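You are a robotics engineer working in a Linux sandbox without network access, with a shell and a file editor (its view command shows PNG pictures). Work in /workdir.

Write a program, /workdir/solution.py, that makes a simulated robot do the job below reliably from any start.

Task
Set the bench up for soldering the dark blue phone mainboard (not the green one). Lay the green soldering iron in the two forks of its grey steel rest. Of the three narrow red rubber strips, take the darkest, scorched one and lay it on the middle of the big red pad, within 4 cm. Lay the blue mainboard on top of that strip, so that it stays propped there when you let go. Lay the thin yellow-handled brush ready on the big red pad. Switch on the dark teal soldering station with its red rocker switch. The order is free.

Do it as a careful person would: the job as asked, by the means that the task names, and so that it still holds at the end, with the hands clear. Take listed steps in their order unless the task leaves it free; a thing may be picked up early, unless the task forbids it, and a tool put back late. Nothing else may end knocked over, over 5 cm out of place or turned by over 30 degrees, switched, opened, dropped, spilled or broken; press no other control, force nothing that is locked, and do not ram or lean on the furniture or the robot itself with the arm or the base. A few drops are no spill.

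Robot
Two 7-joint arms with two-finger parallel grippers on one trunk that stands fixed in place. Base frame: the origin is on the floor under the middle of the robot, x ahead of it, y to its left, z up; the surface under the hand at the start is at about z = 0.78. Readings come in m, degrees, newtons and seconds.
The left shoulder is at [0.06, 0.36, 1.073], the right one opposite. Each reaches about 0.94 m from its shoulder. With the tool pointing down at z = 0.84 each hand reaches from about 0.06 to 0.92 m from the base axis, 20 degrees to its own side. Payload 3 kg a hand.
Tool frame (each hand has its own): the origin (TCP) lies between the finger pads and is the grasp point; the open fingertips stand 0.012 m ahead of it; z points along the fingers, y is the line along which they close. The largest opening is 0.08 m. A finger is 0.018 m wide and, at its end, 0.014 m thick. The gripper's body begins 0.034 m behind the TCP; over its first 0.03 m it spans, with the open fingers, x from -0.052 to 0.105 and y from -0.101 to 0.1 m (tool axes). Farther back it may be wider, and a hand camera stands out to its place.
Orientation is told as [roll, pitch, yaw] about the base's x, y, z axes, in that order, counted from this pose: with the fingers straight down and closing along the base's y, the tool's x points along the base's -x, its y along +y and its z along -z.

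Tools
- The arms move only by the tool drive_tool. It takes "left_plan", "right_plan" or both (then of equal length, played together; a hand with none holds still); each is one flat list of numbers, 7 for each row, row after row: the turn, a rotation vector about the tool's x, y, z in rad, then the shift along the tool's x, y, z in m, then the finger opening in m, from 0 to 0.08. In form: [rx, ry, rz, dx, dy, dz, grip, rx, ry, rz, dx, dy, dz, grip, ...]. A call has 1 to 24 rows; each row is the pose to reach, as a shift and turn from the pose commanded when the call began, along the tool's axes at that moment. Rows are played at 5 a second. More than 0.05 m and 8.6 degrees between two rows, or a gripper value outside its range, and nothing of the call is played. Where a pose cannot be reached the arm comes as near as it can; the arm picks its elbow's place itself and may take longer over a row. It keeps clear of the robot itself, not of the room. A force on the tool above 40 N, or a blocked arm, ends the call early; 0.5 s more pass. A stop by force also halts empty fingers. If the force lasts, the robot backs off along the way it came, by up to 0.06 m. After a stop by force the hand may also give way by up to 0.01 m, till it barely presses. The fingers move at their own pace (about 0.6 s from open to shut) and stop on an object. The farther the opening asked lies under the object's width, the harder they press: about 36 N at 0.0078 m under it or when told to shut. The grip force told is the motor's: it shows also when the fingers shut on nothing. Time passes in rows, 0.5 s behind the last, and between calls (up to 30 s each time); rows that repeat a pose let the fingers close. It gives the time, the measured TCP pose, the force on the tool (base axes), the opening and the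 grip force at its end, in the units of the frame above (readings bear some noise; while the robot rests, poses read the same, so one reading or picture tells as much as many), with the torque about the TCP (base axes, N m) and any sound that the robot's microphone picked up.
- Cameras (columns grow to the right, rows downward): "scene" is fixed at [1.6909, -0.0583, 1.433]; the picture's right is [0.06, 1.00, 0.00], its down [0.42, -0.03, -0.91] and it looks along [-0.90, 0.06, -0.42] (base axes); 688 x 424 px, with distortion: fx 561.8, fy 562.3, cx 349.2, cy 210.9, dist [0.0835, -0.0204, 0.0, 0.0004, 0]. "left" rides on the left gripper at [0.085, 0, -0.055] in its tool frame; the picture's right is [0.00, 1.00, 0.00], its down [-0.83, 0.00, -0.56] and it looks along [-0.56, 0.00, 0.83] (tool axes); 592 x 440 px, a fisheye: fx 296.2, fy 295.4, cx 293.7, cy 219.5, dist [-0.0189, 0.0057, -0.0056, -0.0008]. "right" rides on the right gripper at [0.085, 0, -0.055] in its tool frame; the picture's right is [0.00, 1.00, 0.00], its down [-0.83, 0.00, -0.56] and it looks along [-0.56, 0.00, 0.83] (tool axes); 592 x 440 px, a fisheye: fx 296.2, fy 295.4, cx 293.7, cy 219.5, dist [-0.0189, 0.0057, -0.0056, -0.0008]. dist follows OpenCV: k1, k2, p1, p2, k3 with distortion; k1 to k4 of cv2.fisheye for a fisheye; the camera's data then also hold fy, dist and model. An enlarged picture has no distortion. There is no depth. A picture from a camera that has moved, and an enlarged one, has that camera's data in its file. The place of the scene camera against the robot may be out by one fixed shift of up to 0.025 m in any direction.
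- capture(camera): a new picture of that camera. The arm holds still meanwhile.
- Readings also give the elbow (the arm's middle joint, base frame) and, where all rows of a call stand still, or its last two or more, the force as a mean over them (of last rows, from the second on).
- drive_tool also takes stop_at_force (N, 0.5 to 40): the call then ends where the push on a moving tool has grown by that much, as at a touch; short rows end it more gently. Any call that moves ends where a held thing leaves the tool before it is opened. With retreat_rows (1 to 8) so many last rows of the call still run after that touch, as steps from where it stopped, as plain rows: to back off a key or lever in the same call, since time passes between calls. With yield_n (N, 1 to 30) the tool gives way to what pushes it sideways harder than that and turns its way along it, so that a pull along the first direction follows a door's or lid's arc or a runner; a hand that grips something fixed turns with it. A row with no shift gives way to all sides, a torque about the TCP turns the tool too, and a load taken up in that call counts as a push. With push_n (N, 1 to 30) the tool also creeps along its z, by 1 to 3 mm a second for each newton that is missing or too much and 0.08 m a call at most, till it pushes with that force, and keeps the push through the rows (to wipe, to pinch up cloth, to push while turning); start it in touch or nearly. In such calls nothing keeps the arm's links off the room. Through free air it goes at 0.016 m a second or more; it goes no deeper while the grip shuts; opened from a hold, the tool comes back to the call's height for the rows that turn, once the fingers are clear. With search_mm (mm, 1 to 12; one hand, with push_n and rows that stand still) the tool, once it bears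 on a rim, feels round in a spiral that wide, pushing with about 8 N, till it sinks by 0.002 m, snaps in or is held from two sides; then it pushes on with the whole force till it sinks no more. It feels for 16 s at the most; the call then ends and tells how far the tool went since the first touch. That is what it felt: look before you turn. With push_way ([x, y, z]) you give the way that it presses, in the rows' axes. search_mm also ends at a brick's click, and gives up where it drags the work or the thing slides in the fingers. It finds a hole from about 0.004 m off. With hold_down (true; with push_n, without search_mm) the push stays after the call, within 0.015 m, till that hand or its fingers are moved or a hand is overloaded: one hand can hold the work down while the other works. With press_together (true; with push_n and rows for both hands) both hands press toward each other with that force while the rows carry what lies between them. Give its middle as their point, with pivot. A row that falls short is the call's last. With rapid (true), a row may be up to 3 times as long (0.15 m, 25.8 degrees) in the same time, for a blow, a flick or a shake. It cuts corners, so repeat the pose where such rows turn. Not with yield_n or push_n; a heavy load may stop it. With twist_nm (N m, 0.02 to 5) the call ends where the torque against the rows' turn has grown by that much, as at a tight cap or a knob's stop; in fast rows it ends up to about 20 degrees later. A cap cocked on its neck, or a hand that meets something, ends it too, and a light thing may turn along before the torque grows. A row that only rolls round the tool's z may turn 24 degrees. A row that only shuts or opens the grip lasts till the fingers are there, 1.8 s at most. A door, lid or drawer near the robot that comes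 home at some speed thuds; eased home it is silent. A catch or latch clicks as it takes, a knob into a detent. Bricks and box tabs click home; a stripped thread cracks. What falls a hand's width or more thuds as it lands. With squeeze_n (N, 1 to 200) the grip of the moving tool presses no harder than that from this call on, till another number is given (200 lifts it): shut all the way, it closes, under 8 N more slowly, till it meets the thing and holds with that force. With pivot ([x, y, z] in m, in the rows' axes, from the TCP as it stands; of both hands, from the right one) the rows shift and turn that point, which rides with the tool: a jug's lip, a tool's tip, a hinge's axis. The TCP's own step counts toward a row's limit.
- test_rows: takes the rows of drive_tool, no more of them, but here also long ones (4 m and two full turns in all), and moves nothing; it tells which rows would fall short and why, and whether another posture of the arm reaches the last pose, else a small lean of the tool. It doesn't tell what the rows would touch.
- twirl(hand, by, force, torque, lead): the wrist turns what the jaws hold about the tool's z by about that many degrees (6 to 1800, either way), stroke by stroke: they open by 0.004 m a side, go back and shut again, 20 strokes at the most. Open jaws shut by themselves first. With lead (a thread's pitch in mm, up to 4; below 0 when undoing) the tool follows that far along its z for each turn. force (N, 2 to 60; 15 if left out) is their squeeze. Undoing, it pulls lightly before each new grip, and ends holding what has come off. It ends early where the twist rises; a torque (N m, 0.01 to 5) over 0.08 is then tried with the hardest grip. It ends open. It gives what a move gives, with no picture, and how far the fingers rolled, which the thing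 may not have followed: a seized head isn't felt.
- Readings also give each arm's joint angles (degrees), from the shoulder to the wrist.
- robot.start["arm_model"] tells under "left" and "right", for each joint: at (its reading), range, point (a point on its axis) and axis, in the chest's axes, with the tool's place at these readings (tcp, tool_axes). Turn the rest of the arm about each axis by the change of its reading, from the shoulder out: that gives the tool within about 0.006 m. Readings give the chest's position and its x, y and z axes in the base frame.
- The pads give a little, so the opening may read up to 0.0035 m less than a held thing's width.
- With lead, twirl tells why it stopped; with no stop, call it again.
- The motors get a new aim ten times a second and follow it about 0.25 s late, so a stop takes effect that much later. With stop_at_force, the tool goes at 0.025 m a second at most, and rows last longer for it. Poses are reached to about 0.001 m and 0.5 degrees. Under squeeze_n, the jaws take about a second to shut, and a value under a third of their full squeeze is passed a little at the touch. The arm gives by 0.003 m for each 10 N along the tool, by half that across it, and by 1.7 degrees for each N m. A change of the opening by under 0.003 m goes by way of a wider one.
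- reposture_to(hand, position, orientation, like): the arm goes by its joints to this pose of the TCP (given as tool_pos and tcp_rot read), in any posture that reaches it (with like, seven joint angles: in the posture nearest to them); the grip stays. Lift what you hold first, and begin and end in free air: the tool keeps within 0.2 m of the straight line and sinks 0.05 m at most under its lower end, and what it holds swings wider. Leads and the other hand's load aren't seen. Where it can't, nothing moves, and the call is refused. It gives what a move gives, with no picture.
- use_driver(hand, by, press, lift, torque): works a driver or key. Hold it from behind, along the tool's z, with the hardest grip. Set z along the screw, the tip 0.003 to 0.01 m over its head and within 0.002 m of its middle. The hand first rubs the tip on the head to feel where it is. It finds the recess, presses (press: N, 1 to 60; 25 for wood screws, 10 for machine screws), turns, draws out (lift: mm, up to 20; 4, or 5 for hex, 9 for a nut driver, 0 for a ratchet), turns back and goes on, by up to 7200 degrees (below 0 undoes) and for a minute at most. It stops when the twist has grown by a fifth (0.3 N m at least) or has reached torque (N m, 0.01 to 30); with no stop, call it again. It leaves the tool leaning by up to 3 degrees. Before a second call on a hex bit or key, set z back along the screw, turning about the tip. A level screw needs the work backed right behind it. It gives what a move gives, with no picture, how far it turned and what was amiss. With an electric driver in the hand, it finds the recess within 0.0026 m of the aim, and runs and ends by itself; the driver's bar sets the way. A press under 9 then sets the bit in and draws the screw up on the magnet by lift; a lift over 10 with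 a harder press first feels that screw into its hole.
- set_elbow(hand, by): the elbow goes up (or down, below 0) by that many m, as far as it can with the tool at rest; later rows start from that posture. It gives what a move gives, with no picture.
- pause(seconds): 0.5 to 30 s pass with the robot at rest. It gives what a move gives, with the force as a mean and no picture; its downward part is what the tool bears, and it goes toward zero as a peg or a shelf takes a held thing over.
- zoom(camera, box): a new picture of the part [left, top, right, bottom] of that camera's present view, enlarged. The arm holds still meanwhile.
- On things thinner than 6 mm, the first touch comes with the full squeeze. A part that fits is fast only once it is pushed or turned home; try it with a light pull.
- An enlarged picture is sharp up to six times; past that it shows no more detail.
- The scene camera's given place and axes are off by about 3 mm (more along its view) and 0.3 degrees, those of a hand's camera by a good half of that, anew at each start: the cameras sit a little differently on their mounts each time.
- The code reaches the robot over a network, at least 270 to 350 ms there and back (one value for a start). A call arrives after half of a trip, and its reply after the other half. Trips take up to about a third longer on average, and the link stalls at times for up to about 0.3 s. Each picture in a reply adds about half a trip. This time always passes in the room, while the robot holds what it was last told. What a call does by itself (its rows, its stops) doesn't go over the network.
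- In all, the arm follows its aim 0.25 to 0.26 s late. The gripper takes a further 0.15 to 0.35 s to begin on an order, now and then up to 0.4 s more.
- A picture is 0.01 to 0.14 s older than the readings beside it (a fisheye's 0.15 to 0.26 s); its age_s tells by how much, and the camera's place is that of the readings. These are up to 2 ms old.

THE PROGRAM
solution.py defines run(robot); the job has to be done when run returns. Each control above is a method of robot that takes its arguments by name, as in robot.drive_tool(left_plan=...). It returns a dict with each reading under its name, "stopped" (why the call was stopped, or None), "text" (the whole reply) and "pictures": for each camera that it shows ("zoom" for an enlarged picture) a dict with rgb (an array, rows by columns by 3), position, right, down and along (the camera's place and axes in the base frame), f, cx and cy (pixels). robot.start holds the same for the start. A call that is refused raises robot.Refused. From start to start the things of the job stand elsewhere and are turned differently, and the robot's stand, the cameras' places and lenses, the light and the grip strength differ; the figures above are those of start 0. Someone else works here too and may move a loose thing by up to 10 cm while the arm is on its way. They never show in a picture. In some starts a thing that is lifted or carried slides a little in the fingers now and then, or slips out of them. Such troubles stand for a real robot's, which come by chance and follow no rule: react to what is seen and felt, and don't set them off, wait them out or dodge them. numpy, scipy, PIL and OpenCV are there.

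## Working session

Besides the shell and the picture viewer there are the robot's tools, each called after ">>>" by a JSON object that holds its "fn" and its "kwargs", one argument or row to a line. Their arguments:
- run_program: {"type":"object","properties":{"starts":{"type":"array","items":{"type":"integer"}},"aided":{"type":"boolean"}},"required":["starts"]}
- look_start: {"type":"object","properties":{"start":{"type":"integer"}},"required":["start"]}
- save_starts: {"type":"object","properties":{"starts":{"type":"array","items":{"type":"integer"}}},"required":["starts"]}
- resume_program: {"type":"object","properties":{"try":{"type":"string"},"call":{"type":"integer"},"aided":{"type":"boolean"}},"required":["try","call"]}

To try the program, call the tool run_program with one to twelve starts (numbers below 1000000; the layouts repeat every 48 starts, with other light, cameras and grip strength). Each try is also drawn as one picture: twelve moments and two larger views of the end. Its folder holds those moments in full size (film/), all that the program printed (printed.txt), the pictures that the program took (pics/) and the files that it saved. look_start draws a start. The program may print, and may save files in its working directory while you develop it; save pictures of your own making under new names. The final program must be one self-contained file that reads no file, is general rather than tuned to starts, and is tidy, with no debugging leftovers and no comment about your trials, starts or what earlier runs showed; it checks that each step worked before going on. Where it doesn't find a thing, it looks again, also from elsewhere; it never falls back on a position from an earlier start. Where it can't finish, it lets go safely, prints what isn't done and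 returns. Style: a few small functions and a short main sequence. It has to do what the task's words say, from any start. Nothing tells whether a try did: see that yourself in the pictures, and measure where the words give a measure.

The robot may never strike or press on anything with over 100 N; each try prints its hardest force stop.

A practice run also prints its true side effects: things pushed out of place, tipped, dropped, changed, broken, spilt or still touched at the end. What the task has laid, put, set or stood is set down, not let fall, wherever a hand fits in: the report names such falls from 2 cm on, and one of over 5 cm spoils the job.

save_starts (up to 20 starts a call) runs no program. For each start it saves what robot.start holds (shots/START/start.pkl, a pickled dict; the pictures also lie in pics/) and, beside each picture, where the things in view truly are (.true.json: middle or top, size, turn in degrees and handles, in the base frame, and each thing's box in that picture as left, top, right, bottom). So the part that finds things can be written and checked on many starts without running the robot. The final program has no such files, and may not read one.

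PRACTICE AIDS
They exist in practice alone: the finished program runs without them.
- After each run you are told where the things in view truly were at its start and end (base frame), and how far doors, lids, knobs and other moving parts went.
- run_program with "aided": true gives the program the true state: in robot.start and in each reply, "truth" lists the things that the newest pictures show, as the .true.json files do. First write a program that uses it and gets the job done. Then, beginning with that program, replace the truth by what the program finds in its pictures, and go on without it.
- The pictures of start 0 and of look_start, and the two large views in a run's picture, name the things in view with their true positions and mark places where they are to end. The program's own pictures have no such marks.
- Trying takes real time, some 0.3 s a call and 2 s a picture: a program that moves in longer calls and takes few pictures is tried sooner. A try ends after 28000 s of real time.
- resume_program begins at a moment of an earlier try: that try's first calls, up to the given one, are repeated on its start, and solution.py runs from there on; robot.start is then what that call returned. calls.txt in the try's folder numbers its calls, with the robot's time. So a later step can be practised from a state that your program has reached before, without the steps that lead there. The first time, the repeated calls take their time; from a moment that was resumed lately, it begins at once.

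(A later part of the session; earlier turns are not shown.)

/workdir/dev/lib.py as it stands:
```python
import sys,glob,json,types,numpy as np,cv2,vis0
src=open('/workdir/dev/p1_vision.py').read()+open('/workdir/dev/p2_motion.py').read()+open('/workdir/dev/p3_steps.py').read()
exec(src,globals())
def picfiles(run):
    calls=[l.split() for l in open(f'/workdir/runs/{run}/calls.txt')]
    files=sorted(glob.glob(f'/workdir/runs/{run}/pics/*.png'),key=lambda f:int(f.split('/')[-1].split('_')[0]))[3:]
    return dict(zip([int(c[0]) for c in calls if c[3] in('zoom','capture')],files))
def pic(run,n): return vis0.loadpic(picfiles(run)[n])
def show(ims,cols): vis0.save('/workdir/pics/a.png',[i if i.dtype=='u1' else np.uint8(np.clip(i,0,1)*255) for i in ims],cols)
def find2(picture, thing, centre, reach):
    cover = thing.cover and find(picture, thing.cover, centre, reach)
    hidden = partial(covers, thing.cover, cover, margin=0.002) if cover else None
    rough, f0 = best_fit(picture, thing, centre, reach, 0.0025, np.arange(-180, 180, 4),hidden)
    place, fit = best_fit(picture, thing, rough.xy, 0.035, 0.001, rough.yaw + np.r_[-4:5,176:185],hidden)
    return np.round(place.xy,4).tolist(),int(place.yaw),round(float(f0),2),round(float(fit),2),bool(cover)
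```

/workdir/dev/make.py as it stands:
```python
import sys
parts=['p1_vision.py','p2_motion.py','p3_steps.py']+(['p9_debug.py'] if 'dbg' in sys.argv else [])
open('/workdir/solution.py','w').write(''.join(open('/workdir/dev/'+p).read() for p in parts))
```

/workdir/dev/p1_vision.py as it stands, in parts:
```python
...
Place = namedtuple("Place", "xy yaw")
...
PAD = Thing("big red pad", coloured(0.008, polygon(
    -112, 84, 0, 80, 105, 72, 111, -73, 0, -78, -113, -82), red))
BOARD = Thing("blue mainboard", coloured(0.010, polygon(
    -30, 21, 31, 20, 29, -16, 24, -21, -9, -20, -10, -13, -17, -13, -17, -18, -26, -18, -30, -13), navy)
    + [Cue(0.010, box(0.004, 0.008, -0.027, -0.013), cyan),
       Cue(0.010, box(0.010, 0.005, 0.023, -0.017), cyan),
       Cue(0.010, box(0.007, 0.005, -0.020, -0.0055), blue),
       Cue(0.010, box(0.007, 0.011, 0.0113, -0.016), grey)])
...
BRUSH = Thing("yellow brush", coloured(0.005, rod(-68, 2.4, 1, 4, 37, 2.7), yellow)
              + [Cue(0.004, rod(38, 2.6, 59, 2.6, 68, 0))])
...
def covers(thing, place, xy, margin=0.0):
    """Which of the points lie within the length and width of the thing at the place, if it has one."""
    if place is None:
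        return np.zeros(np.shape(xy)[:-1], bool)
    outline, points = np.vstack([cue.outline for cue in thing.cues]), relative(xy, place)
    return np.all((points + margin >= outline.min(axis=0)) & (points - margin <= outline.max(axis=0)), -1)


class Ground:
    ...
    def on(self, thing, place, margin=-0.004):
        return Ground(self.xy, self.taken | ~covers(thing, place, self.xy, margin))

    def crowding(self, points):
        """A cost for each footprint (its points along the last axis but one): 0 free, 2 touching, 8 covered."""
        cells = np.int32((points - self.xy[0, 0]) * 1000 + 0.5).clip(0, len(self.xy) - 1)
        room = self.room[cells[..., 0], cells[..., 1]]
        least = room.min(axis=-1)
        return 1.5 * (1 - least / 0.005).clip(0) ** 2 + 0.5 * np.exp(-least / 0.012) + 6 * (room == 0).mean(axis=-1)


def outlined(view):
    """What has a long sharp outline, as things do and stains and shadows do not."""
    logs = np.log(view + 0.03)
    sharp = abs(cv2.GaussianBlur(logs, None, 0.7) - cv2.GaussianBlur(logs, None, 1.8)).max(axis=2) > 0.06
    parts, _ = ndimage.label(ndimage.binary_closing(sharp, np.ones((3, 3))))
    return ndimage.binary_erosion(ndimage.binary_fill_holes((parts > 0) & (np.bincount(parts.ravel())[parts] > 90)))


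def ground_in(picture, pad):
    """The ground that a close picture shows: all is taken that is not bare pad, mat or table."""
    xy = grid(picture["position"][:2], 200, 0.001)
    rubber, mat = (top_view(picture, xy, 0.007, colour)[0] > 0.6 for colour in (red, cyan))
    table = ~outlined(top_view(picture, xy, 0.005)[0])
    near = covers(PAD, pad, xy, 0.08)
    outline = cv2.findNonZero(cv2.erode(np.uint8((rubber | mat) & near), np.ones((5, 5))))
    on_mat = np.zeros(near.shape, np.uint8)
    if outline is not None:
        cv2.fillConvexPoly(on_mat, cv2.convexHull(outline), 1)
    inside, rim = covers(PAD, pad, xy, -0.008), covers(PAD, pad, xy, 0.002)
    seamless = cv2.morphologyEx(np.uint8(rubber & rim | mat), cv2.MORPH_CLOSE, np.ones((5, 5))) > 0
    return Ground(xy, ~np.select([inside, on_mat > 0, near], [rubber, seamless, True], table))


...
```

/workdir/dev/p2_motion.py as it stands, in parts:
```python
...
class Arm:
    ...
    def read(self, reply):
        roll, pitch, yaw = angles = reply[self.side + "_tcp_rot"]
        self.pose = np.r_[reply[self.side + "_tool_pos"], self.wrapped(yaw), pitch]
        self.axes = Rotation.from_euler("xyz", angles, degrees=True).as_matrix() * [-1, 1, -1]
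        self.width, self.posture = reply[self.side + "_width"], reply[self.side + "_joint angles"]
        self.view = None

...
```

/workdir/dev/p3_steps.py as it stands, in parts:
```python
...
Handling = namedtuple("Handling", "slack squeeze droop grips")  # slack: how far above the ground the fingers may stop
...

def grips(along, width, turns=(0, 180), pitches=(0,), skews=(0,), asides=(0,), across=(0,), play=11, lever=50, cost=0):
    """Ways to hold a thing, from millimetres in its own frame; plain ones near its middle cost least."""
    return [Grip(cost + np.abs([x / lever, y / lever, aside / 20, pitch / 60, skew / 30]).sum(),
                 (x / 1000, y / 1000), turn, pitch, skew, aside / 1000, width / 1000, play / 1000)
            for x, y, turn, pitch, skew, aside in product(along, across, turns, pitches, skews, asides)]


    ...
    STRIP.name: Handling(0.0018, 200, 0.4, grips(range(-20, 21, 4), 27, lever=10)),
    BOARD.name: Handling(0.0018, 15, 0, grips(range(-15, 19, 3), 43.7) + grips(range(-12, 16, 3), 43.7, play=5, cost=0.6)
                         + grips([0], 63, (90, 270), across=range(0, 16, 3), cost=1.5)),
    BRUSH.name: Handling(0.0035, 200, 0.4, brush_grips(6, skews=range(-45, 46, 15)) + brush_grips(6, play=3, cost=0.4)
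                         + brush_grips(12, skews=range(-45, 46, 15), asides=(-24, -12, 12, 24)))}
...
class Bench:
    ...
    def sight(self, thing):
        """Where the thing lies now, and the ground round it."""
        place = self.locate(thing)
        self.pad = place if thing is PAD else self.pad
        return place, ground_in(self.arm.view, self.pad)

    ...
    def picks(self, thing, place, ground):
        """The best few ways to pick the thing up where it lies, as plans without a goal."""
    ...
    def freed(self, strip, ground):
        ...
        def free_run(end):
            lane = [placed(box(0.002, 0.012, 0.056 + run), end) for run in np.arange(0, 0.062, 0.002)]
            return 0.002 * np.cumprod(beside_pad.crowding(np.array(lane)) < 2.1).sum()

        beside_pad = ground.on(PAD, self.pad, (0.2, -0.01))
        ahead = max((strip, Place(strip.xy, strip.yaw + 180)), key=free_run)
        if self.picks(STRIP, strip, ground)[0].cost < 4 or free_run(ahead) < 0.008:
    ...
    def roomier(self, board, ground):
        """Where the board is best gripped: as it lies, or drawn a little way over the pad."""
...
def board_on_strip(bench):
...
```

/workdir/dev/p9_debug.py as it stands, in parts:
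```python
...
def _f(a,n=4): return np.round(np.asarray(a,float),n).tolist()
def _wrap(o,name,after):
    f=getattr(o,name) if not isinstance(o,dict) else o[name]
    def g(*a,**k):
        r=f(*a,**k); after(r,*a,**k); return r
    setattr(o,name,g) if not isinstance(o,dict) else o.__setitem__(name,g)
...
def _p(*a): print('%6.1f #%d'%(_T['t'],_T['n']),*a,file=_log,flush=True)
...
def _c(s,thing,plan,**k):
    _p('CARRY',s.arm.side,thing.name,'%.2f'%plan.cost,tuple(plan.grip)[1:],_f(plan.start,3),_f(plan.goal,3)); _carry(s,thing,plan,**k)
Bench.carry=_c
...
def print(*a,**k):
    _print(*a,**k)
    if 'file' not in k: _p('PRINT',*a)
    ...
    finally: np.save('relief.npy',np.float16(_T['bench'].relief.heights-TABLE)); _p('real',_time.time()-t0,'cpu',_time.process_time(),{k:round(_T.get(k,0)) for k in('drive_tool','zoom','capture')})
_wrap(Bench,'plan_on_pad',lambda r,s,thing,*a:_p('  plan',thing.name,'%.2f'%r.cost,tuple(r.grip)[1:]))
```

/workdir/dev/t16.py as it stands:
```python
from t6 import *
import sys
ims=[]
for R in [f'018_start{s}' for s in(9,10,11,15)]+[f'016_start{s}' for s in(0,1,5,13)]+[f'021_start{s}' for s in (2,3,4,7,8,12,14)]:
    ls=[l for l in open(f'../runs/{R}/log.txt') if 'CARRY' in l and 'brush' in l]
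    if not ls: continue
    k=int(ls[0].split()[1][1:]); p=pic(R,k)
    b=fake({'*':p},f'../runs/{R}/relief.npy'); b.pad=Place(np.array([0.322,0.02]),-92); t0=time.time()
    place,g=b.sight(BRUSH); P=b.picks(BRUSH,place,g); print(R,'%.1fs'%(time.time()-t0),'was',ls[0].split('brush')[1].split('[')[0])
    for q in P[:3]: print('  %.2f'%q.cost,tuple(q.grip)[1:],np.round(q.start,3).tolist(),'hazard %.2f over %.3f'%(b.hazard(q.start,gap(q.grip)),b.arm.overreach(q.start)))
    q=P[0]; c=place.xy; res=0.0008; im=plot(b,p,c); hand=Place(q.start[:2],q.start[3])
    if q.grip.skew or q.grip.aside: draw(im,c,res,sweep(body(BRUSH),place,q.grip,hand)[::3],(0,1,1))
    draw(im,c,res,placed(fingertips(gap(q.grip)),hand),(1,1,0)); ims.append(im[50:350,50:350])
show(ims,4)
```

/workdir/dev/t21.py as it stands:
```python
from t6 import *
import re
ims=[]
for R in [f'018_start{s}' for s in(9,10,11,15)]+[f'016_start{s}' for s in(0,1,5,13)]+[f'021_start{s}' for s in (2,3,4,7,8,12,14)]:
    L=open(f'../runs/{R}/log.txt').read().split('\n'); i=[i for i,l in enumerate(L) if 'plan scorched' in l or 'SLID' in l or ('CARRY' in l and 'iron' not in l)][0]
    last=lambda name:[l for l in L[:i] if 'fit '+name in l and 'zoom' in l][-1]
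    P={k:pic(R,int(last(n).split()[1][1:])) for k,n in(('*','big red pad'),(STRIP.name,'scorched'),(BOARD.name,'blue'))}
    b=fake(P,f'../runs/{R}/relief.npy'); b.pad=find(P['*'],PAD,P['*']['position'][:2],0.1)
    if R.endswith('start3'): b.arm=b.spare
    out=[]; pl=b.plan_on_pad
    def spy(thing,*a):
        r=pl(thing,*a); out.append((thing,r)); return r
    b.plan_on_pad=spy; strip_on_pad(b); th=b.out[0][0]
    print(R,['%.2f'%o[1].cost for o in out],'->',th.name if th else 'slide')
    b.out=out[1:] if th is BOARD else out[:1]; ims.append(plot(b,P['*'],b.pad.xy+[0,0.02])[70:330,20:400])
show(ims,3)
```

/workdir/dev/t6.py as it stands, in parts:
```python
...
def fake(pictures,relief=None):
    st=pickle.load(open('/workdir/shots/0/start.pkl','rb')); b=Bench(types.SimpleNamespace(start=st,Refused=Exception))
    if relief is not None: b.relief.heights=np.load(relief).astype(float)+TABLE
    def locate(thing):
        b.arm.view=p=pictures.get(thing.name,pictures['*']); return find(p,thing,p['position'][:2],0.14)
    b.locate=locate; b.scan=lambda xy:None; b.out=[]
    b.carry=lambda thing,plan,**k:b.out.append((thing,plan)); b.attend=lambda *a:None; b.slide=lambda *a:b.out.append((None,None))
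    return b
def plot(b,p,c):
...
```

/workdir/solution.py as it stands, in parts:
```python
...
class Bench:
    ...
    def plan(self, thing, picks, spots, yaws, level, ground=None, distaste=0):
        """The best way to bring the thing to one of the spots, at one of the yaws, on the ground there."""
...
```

```bash
cd /workdir && python - <<'E'
p='dev/p1_vision.py'; s=open(p).read()
s=s.replace('''    return ndimage.binary_erosion(ndimage.binary_fill_holes((parts > 0) & (np.bincount(parts.ravel())[parts] > 90)))
''','''    things = ndimage.binary_fill_holes((parts > 0) & (np.bincount(parts.ravel())[parts] > 90))
    return ndimage.binary_erosion(things, iterations=2)
''')
open(p,'w').write(s)
p='dev/p3_steps.py'; s=open(p).read()
s=s.replace("play=11, lever=50, cost=0","play=11, lever=45, cost=0")
s=s.replace("cost + np.abs([x / lever, y / lever, aside / 20, pitch / 60, skew / 30]).sum()","cost + (x * x + y * y) / lever ** 2 + abs(aside / 20) + abs(pitch / 60) + abs(skew / 30)")
a=s.index("    BOARD.name: Handling("); b=s.index("    BRUSH.name: Handling(")
s=s[:a]+'''    BOARD.name: Handling(0.0018, 15, 0, grips(range(-15, 19, 3), 43.7, lever=20)
                         + grips(range(-15, 19, 3), 43.7, play=5, lever=20, cost=0.6)
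                         + grips([0], 63, (90, 270), across=range(0, 16, 3), lever=20, cost=1.5)),
'''+s[b:]
open(p,'w').write(s)
E
cd dev && python t16.py | grep -A1 "^0" | grep -v "^--" | sed 's/np.float64(\(0\.[0-9]\{4\}\)[0-9]*)/\1/' | cut -c1-140
```

```text
018_start9 10.7s was  4.75 ((0.03, 0.0), 0, 0, 45, 0, 0.007) 
  4.20 ((0.036, 0.0), 0, 0, 30, -0.024, 0.0054, 0.011) [0.833, 0.376, 0.792, -44.0, 0.0] hazard 0.94 over 0.000
018_start10 1.8s was  1.45 ((0.0, 0.0), 0, 0, 0, 0, 0.007) 
  0.69 ((0.006, 0.0), 0, 0, 0, 0.0, 0.0076, 0.011) [0.695, 0.16, 0.792, -87.0, 0.0] hazard 0.32 over 0.000
018_start11 11.5s was  11.68 ((0.06, 0.0), 0, 20, 0, -0.012, 0.007) 
  10.45 ((0.06, 0.0), 0, 20, 0, -0.012, 0.0054, 0.011) [0.748, 0.459, 0.794, -1.0, 20.0] hazard 6.50 over 0.000
018_start15 2.3s was  1.70 ((-0.018, 0.0), 0, 0, 0, 0, 0.007) 
  0.92 ((-0.006, 0.0), 0, -12, 0, 0.0, 0.0076, 0.011) [0.636, 0.271, 0.794, -97.0, -12.0] hazard 0.07 over 0.000
016_start0 1.4s was  1.07 ((0.006, 0.0), 180, -12, 0, 0.007) 
  0.27 ((0.006, 0.0), 180, -12, 0, 0.0, 0.0076, 0.011) [0.853, 0.255, 0.794, -68.0, -12.0] hazard 0.00 over 0.000
016_start1 1.9s was  1.23 ((-0.012, 0.0), 180, 24, 0, 0.007) 
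  0.52 ((-0.006, 0.0), 180, 27, 0, 0.0, 0.0076, 0.011) [0.896, 0.187, 0.795, -175.0, 27.0] hazard 0.00 over 0.000
016_start5 11.4s was  2.63 ((0.0, 0.0), 0, 24, 45, 0.007) 
  4.93 ((0.048, 0.0), 180, -20, -15, -0.012, 0.0054, 0.011) [0.869, 0.331, 0.794, -66.0, -20.0] hazard 1.50 over 0.000
016_start13 11.1s was  3.96 ((0.0, 0.0), 0, 12, 15, 0.007) 
  3.65 ((0.012, 0.0), 0, 12, 15, 0.0, 0.0072, 0.011) [0.855, 0.33, 0.794, 103.0, 12.0] hazard 1.43 over 0.002
021_start2 2.9s was  2.68 ((0.0, 0.0), 0, 20, 30, 0.0, 0.007) 
  1.65 ((0.0, 0.0), 0, 20, 30, 0.0, 0.0079, 0.011) [0.827, 0.334, 0.794, -89.0, 20.0] hazard 0.00 over 0.000
021_start3 7.6s was  7.83 ((0.048, 0.0), 0, -12, 30, 0.0, 0.007) 
  8.78 ((0.048, 0.0), 0, -12, 30, 0.012, 0.0054, 0.011) [0.868, 0.505, 0.794, -21.0, -12.0] hazard 4.52 over 0.003
021_start4 6.7s was  3.89 ((-0.006, 0.0), 0, 0, 0, 0.0, 0.007) 
  2.45 ((0.048, 0.0), 0, 0, 0, 0.0, 0.0054, 0.003) [0.648, 0.252, 0.792, -88.0, 0.0] hazard 0.11 over 0.000
021_start7 2.3s was  1.99 ((-0.024, 0.0), 180, -12, 0, 0.0, 0.007) 
  1.23 ((-0.012, 0.0), 180, 20, 0, 0.0, 0.0073, 0.011) [0.761, 0.187, 0.794, -89.0, 20.0] hazard 0.67 over 0.000
021_start8 8.0s was  4.40 ((0.06, 0.0), 0, 0, 0, 0.0, 0.007) 
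  2.68 ((0.036, 0.0), 0, 12, 0, 0.0, 0.0054, 0.003) [0.696, 0.213, 0.794, -88.0, 12.0] hazard 0.18 over 0.000
021_start12 5.8s was  4.37 ((0.024, 0.0), 0, 12, 0, 0.0, 0.007) 
  2.57 ((0.048, 0.0), 0, 0, 0, 0.0, 0.0054, 0.003) [0.699, 0.252, 0.792, -88.0, 0.0] hazard 0.20 over 0.000
021_start14 1.5s was  1.67 ((-0.024, 0.0), 180, 0, 0, 0.0, 0.007) 
  1.02 ((0.006, 0.0), 0, 0, 0, 0.0, 0.0076, 0.003) [0.689, 0.265, 0.792, 90.0, 0.0] hazard 0.00 over 0.000
```

View /workdir/pics/a.png

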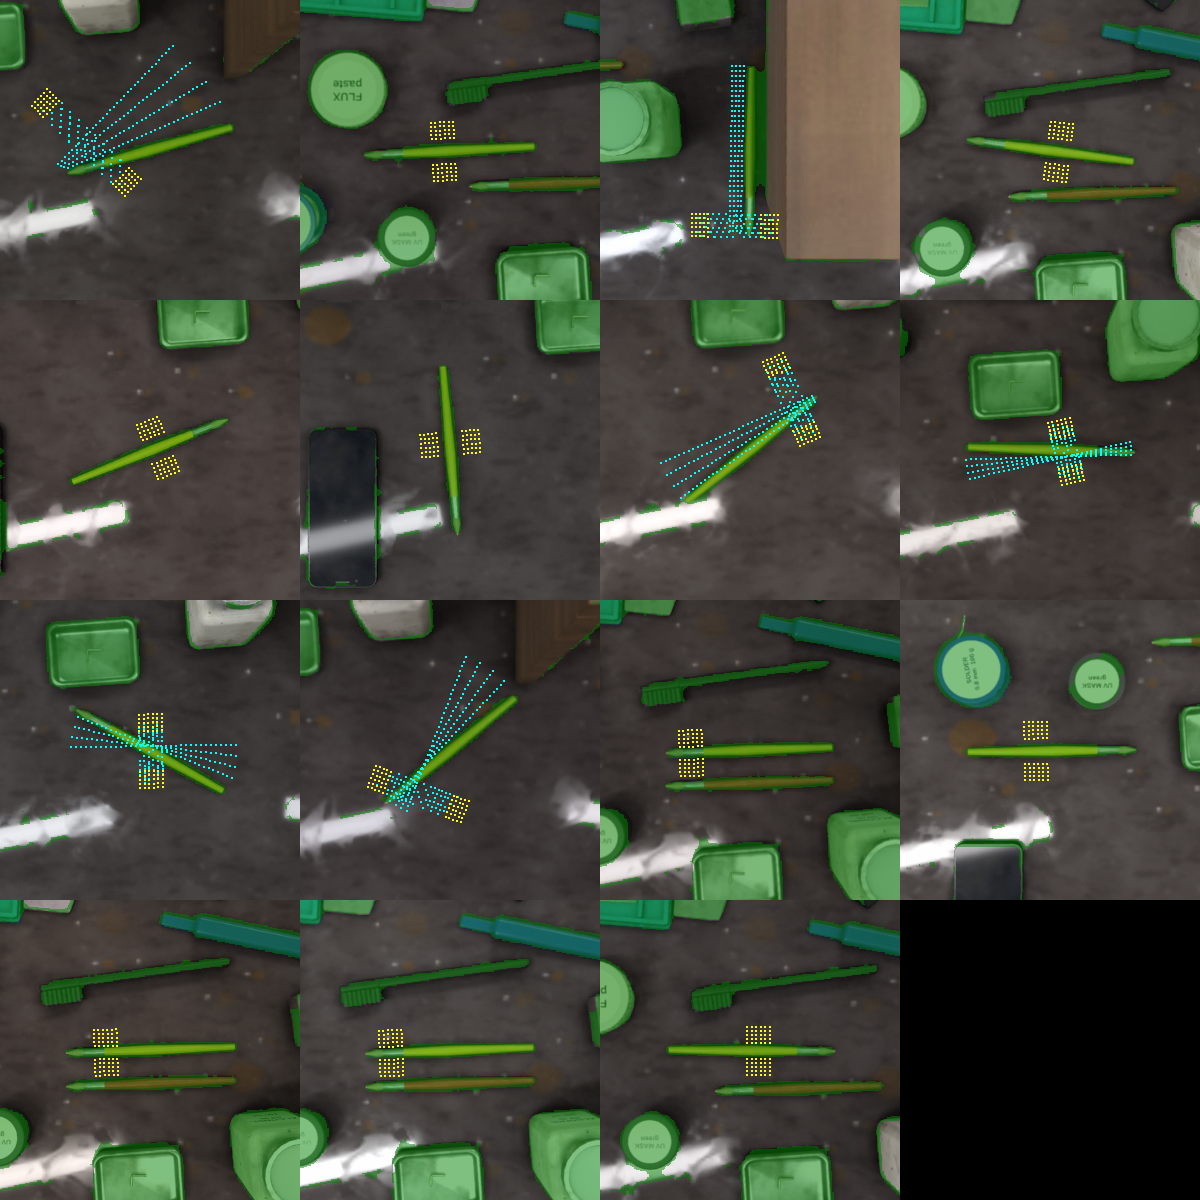

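```bash
cd /workdir/dev && python - <<'E'
s=open('t21.py').read()
s=s.replace("print(R,['%.2f'%o[1].cost for o in out],'->',th.name if th else 'slide')","print(R,['%.2f'%o[1].cost for o in out],'->',th.name if th else 'slide',[o[1].grip.spot for o in out])")
open('t21.py','w').write(s)
s=open('t6.py').read()
s=s.replace("b.attend=lambda *a:None;","b.attend=lambda *a:None; b.move_board=lambda board,g,plan:(print('DRAG',np.round(b.roomier(board,g).xy-board.xy,3)) if b.roomier(board,g) is not board else 0,b.out.append((BOARD,plan)));")
open('t6.py','w').write(s)
E
python t21.py | grep "^0\|DRAG"
```

```text
018_start9 ['3.14', '2.96', '2.40'] -> slide [(0.008, 0.0), (0.008, 0.0), (-0.012, 0.0)]
018_start10 ['5.58', '2.99', '2.00'] -> blue mainboard [(0.008, 0.0), (0.012, 0.0), (-0.006, 0.0)]
018_start11 ['3.08', '3.05', '8.69'] -> slide [(0.012, 0.0), (0.012, 0.0), (-0.006, 0.0)]
018_start15 ['3.13', '3.05', '2.88'] -> slide [(0.012, 0.0), (0.012, 0.0), (-0.015, 0.0)]
016_start0 ['11.13', '2.94', '2.24'] -> blue mainboard [(0.008, 0.0), (0.012, 0.0), (-0.009, 0.0)]
016_start1 ['12.92', '2.97', '3.06'] -> blue mainboard [(0.008, 0.0), (0.012, 0.0), (0.0, 0.003)]
016_start5 ['13.72', '2.77', '3.02'] -> blue mainboard [(0.012, 0.0), (0.008, 0.0), (0.0, 0.003)]
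016_start13 ['3.08', '2.78', '1.95'] -> blue mainboard [(0.008, 0.0), (0.008, 0.0), (0.012, 0.0)]
021_start2 ['2.94', '2.87', '4.31'] -> slide [(0.008, 0.0), (0.008, 0.0), (0.0, 0.006)]
021_start3 ['2.88', '2.43', '2.04'] -> slide [(0.008, 0.0), (0.008, 0.0), (0.009, 0.0)]
021_start4 ['6.69', '2.89', '2.46'] -> blue mainboard [(0.008, 0.0), (0.008, 0.0), (-0.006, 0.0)]
021_start7 ['6.85', '2.95', '2.12'] -> blue mainboard [(0.016, 0.0), (0.012, 0.0), (-0.009, 0.0)]
021_start8 ['6.79', '2.38', '3.67'] -> blue mainboard [(0.008, 0.0), (0.008, 0.0), (0.0, 0.0)]
021_start12 ['3.24', '2.97', '4.52'] -> slide [(0.012, 0.0), (0.012, 0.0), (-0.009, 0.0)]
021_start14 ['13.11', '2.86', '2.96'] -> blue mainboard [(0.008, 0.0), (0.008, 0.0), (-0.006, 0.0)]
```

View /workdir/pics/a.png

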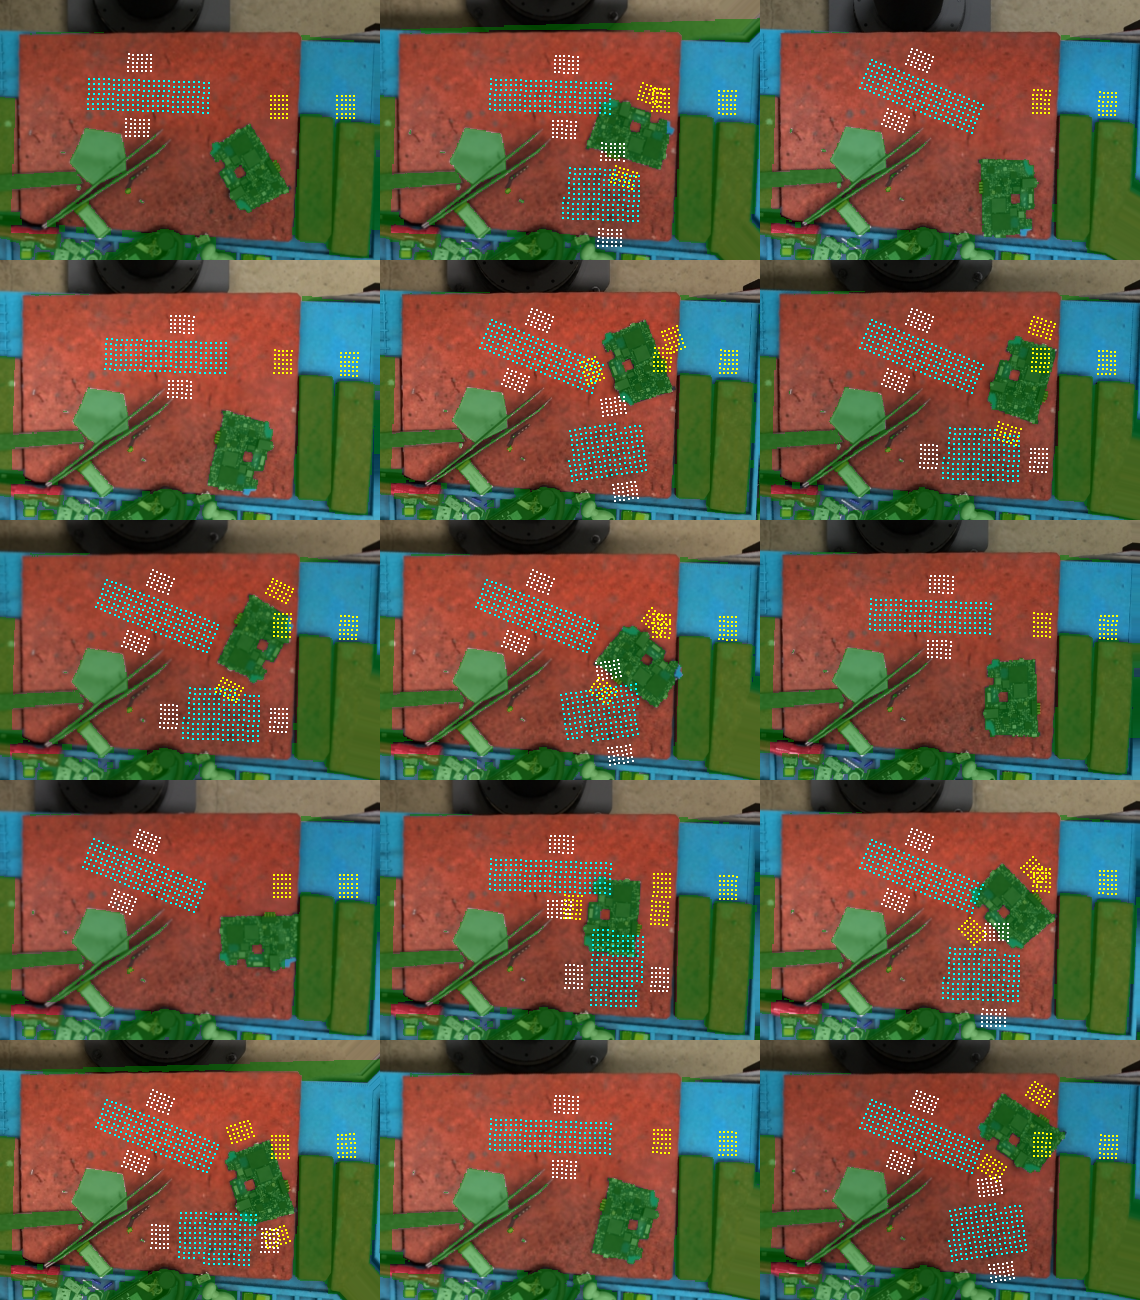

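```bash
cd /workdir && python - <<'E'
p='dev/p1_vision.py'; s=open(p).read()
s=s.replace('''    seamless = cv2.morphologyEx(np.uint8(rubber & rim | mat), cv2.MORPH_CLOSE, np.ones((5, 5))) > 0
''','''    level = mat & covers(PAD, pad, xy, (0.2, 0))  # farther out the mat has ribs
    seamless = cv2.morphologyEx(np.uint8(rubber & rim | level), cv2.MORPH_CLOSE, np.ones((5, 5))) > 0
''')
open(p,'w').write(s)
p='dev/p3_steps.py'; s=open(p).read()
s=s.replace('''            return 0.002 * np.cumprod(beside_pad.crowding(np.array(lane)) < 2.1).sum()

        beside_pad = ground.on(PAD, self.pad, (0.2, -0.01))
''','''            return 0.002 * np.cumprod(ground.crowding(np.array(lane)) < 2.1).sum()

''')
open(p,'w').write(s)
E
cd dev; python t21.py | grep "^0\|DRAG"
```

```text
018_start9 ['2.44', '2.25', '4.20'] -> slide [(0.008, 0.0), (0.008, 0.0), (-0.015, 0.0)]
018_start10 ['4.83', '2.23', '1.97'] -> blue mainboard [(0.008, 0.0), (0.008, 0.0), (-0.003, 0.0)]
018_start11 ['2.37', '2.31', '8.45'] -> slide [(0.008, 0.0), (0.008, 0.0), (0.006, 0.0)]
018_start15 ['2.34', '2.26', '4.39'] -> slide [(0.008, 0.0), (0.008, 0.0), (-0.012, 0.0)]
016_start0 ['11.07', '2.39', '3.79'] -> blue mainboard [(0.012, 0.0), (0.008, 0.0), (-0.009, 0.0)]
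016_start1 ['12.84', '2.21', '4.23'] -> blue mainboard [(0.004, 0.0), (0.008, 0.0), (0.0, 0.006)]
016_start5 ['13.12', '2.17', '2.98'] -> blue mainboard [(0.012, 0.0), (0.008, 0.0), (0.0, 0.0)]
016_start13 ['2.66', '2.18', '2.90'] -> blue mainboard [(0.008, 0.0), (0.008, 0.0), (0.015, 0.0)]
021_start2 ['2.24', '2.17', '10.00'] -> slide [(0.008, 0.0), (0.008, 0.0), (-0.009, 0.0)]
021_start3 ['2.65', '2.20', '3.80'] -> slide [(0.008, 0.0), (0.008, 0.0), (0.006, 0.0)]
021_start4 ['6.09', '2.29', '2.42'] -> blue mainboard [(0.008, 0.0), (0.008, 0.0), (-0.003, 0.0)]
021_start7 ['6.08', '2.20', '3.73'] -> slide [(0.012, 0.0), (0.008, 0.0), (-0.009, 0.0)]
021_start8 ['5.79', '1.96', '3.64'] -> blue mainboard [(0.012, 0.0), (0.004, 0.0), (0.0, 0.0)]
021_start12 ['2.46', '2.22', '6.47'] -> slide [(0.008, 0.0), (0.008, 0.0), (-0.009, 0.0)]
021_start14 ['12.93', '2.26', '3.73'] -> blue mainboard [(0.004, 0.0), (0.008, 0.0), (0.006, 0.0)]
```

View /workdir/pics/a.png

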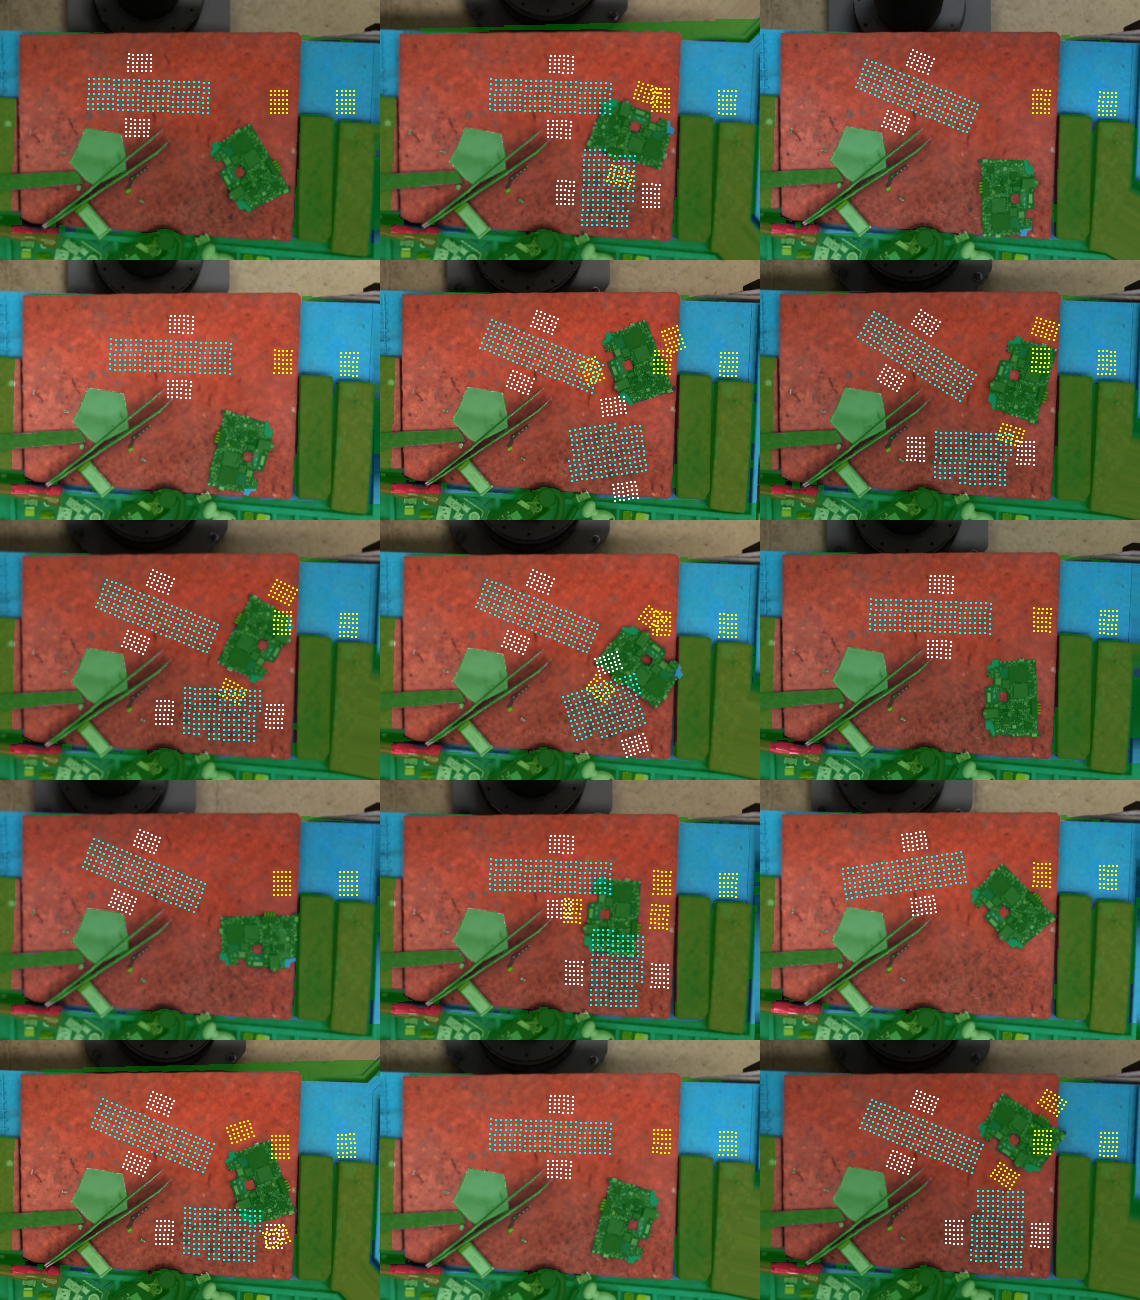

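```bash
cd /workdir/dev && python - <<'E'
from t6 import *
R='021_start6'; ims=[]
pf=picfiles(R)
ks=[int(l.split()[1][1:]) for l in open(f'../runs/{R}/log.txt') if 'CARRY' in l and 'board' in l]; print(ks)
for k in ks[1:7]:
    p=pic(R,k); b=fake({'*':p},f'../runs/{R}/relief.npy'); b.pad=Place(np.array([0.371,0.019]),-92); t0=time.time()
    board_on_strip(b); print('%.1fs'%(time.time()-t0), ['%.2f'%q.cost for q in b.picks(BOARD,*b.sight(BOARD))[:2]])
    ims.append(plot(b,p,b.pad.xy+[0.02,0.0])[70:330,20:400])
show(ims,3)
E
```

```text
[57, 87, 102, 114, 122, 129, 137, 145, 153, 219, 227, 235, 243, 251, 259, 267, 275]
2.4s ['1.90', '1.90']
blue mainboard 2.44 ((0.0, 0.0), 90, 0, 0, 0.0, 0.063, 0.011) [0.422 0.07  0.8   2.    0.   ] [  0.341   0.028   0.808 -11.      0.   ] [-0.03   0.009]
2.8s ['1.35', '1.38']
blue mainboard 3.01 ((-0.015, 0.0), 0, 0, 0, 0.0, 0.0437, 0.005) [ 4.11e-01  6.50e-02  8.00e-01 -9.10e+01  0.00e+00] [ 3.46e-01  4.20e-02  8.08e-01 -1.01e+02  0.00e+00] [-0.025  0.023]
2.3s ['2.42', '2.62']
blue mainboard 3.78 ((-0.015, 0.0), 0, 0, 0, 0.0, 0.0437, 0.005) [ 4.12e-01  4.80e-02  8.00e-01 -9.50e+01  0.00e+00] [ 3.47e-01  4.50e-02  8.08e-01 -1.01e+02  0.00e+00] [-0.024  0.026]
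2.6s ['2.42', '2.71']
blue mainboard 3.61 ((-0.015, 0.0), 0, 0, 0, 0.0, 0.0437, 0.005) [ 4.1e-01  5.1e-02  8.0e-01 -9.5e+01  0.0e+00] [ 3.45e-01  4.60e-02  8.08e-01 -1.01e+02  0.00e+00] [-0.026  0.027]
2.9s ['2.42', '2.62']
blue mainboard 3.61 ((-0.015, 0.0), 0, 0, 0, 0.0, 0.0437, 0.005) [ 4.12e-01  4.70e-02  8.00e-01 -9.50e+01  0.00e+00] [ 3.47e-01  4.20e-02  8.08e-01 -1.01e+02  0.00e+00] [-0.024  0.023]
2.3s ['1.93', '2.00']
blue mainboard 3.30 ((-0.015, 0.0), 0, 0, 0, 0.0, 0.0437, 0.005) [ 4.13e-01  5.30e-02  8.00e-01 -9.50e+01  0.00e+00] [ 3.47e-01  4.70e-02  8.08e-01 -1.01e+02  0.00e+00] [-0.024  0.028]
```

View /workdir/pics/a.png

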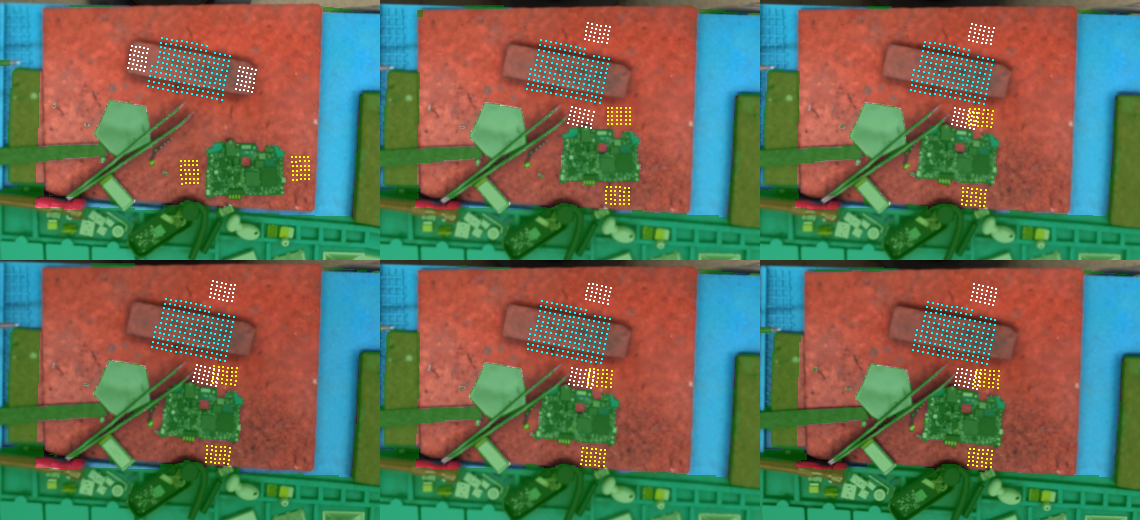

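```bash
cd /workdir && python - <<'E'
p='dev/p9_debug.py'; s=open(p).read()
s=s.replace("tuple(plan.grip)[1:],_f(plan.start,3)","tuple(np.round(q,4).tolist() if i else q for i,q in enumerate(tuple(plan.grip)[1:])),_f(plan.start,3)")
s=s.replace("'%.2f'%r.cost,tuple(r.grip)[1:]))","'%.2f'%r.cost,tuple(r.grip)[1:5]))")
s+='''_wrap(Bench,'roomier',lambda r,s,board,g:r is board or _p('DRAG',_f(board.xy),_f(r.xy)))
'''
open(p,'w').write(s)
E
python dev/make.py dbg && python -c "import ast;ast.parse(open('solution.py').read())"
```

```text
(no output)
```

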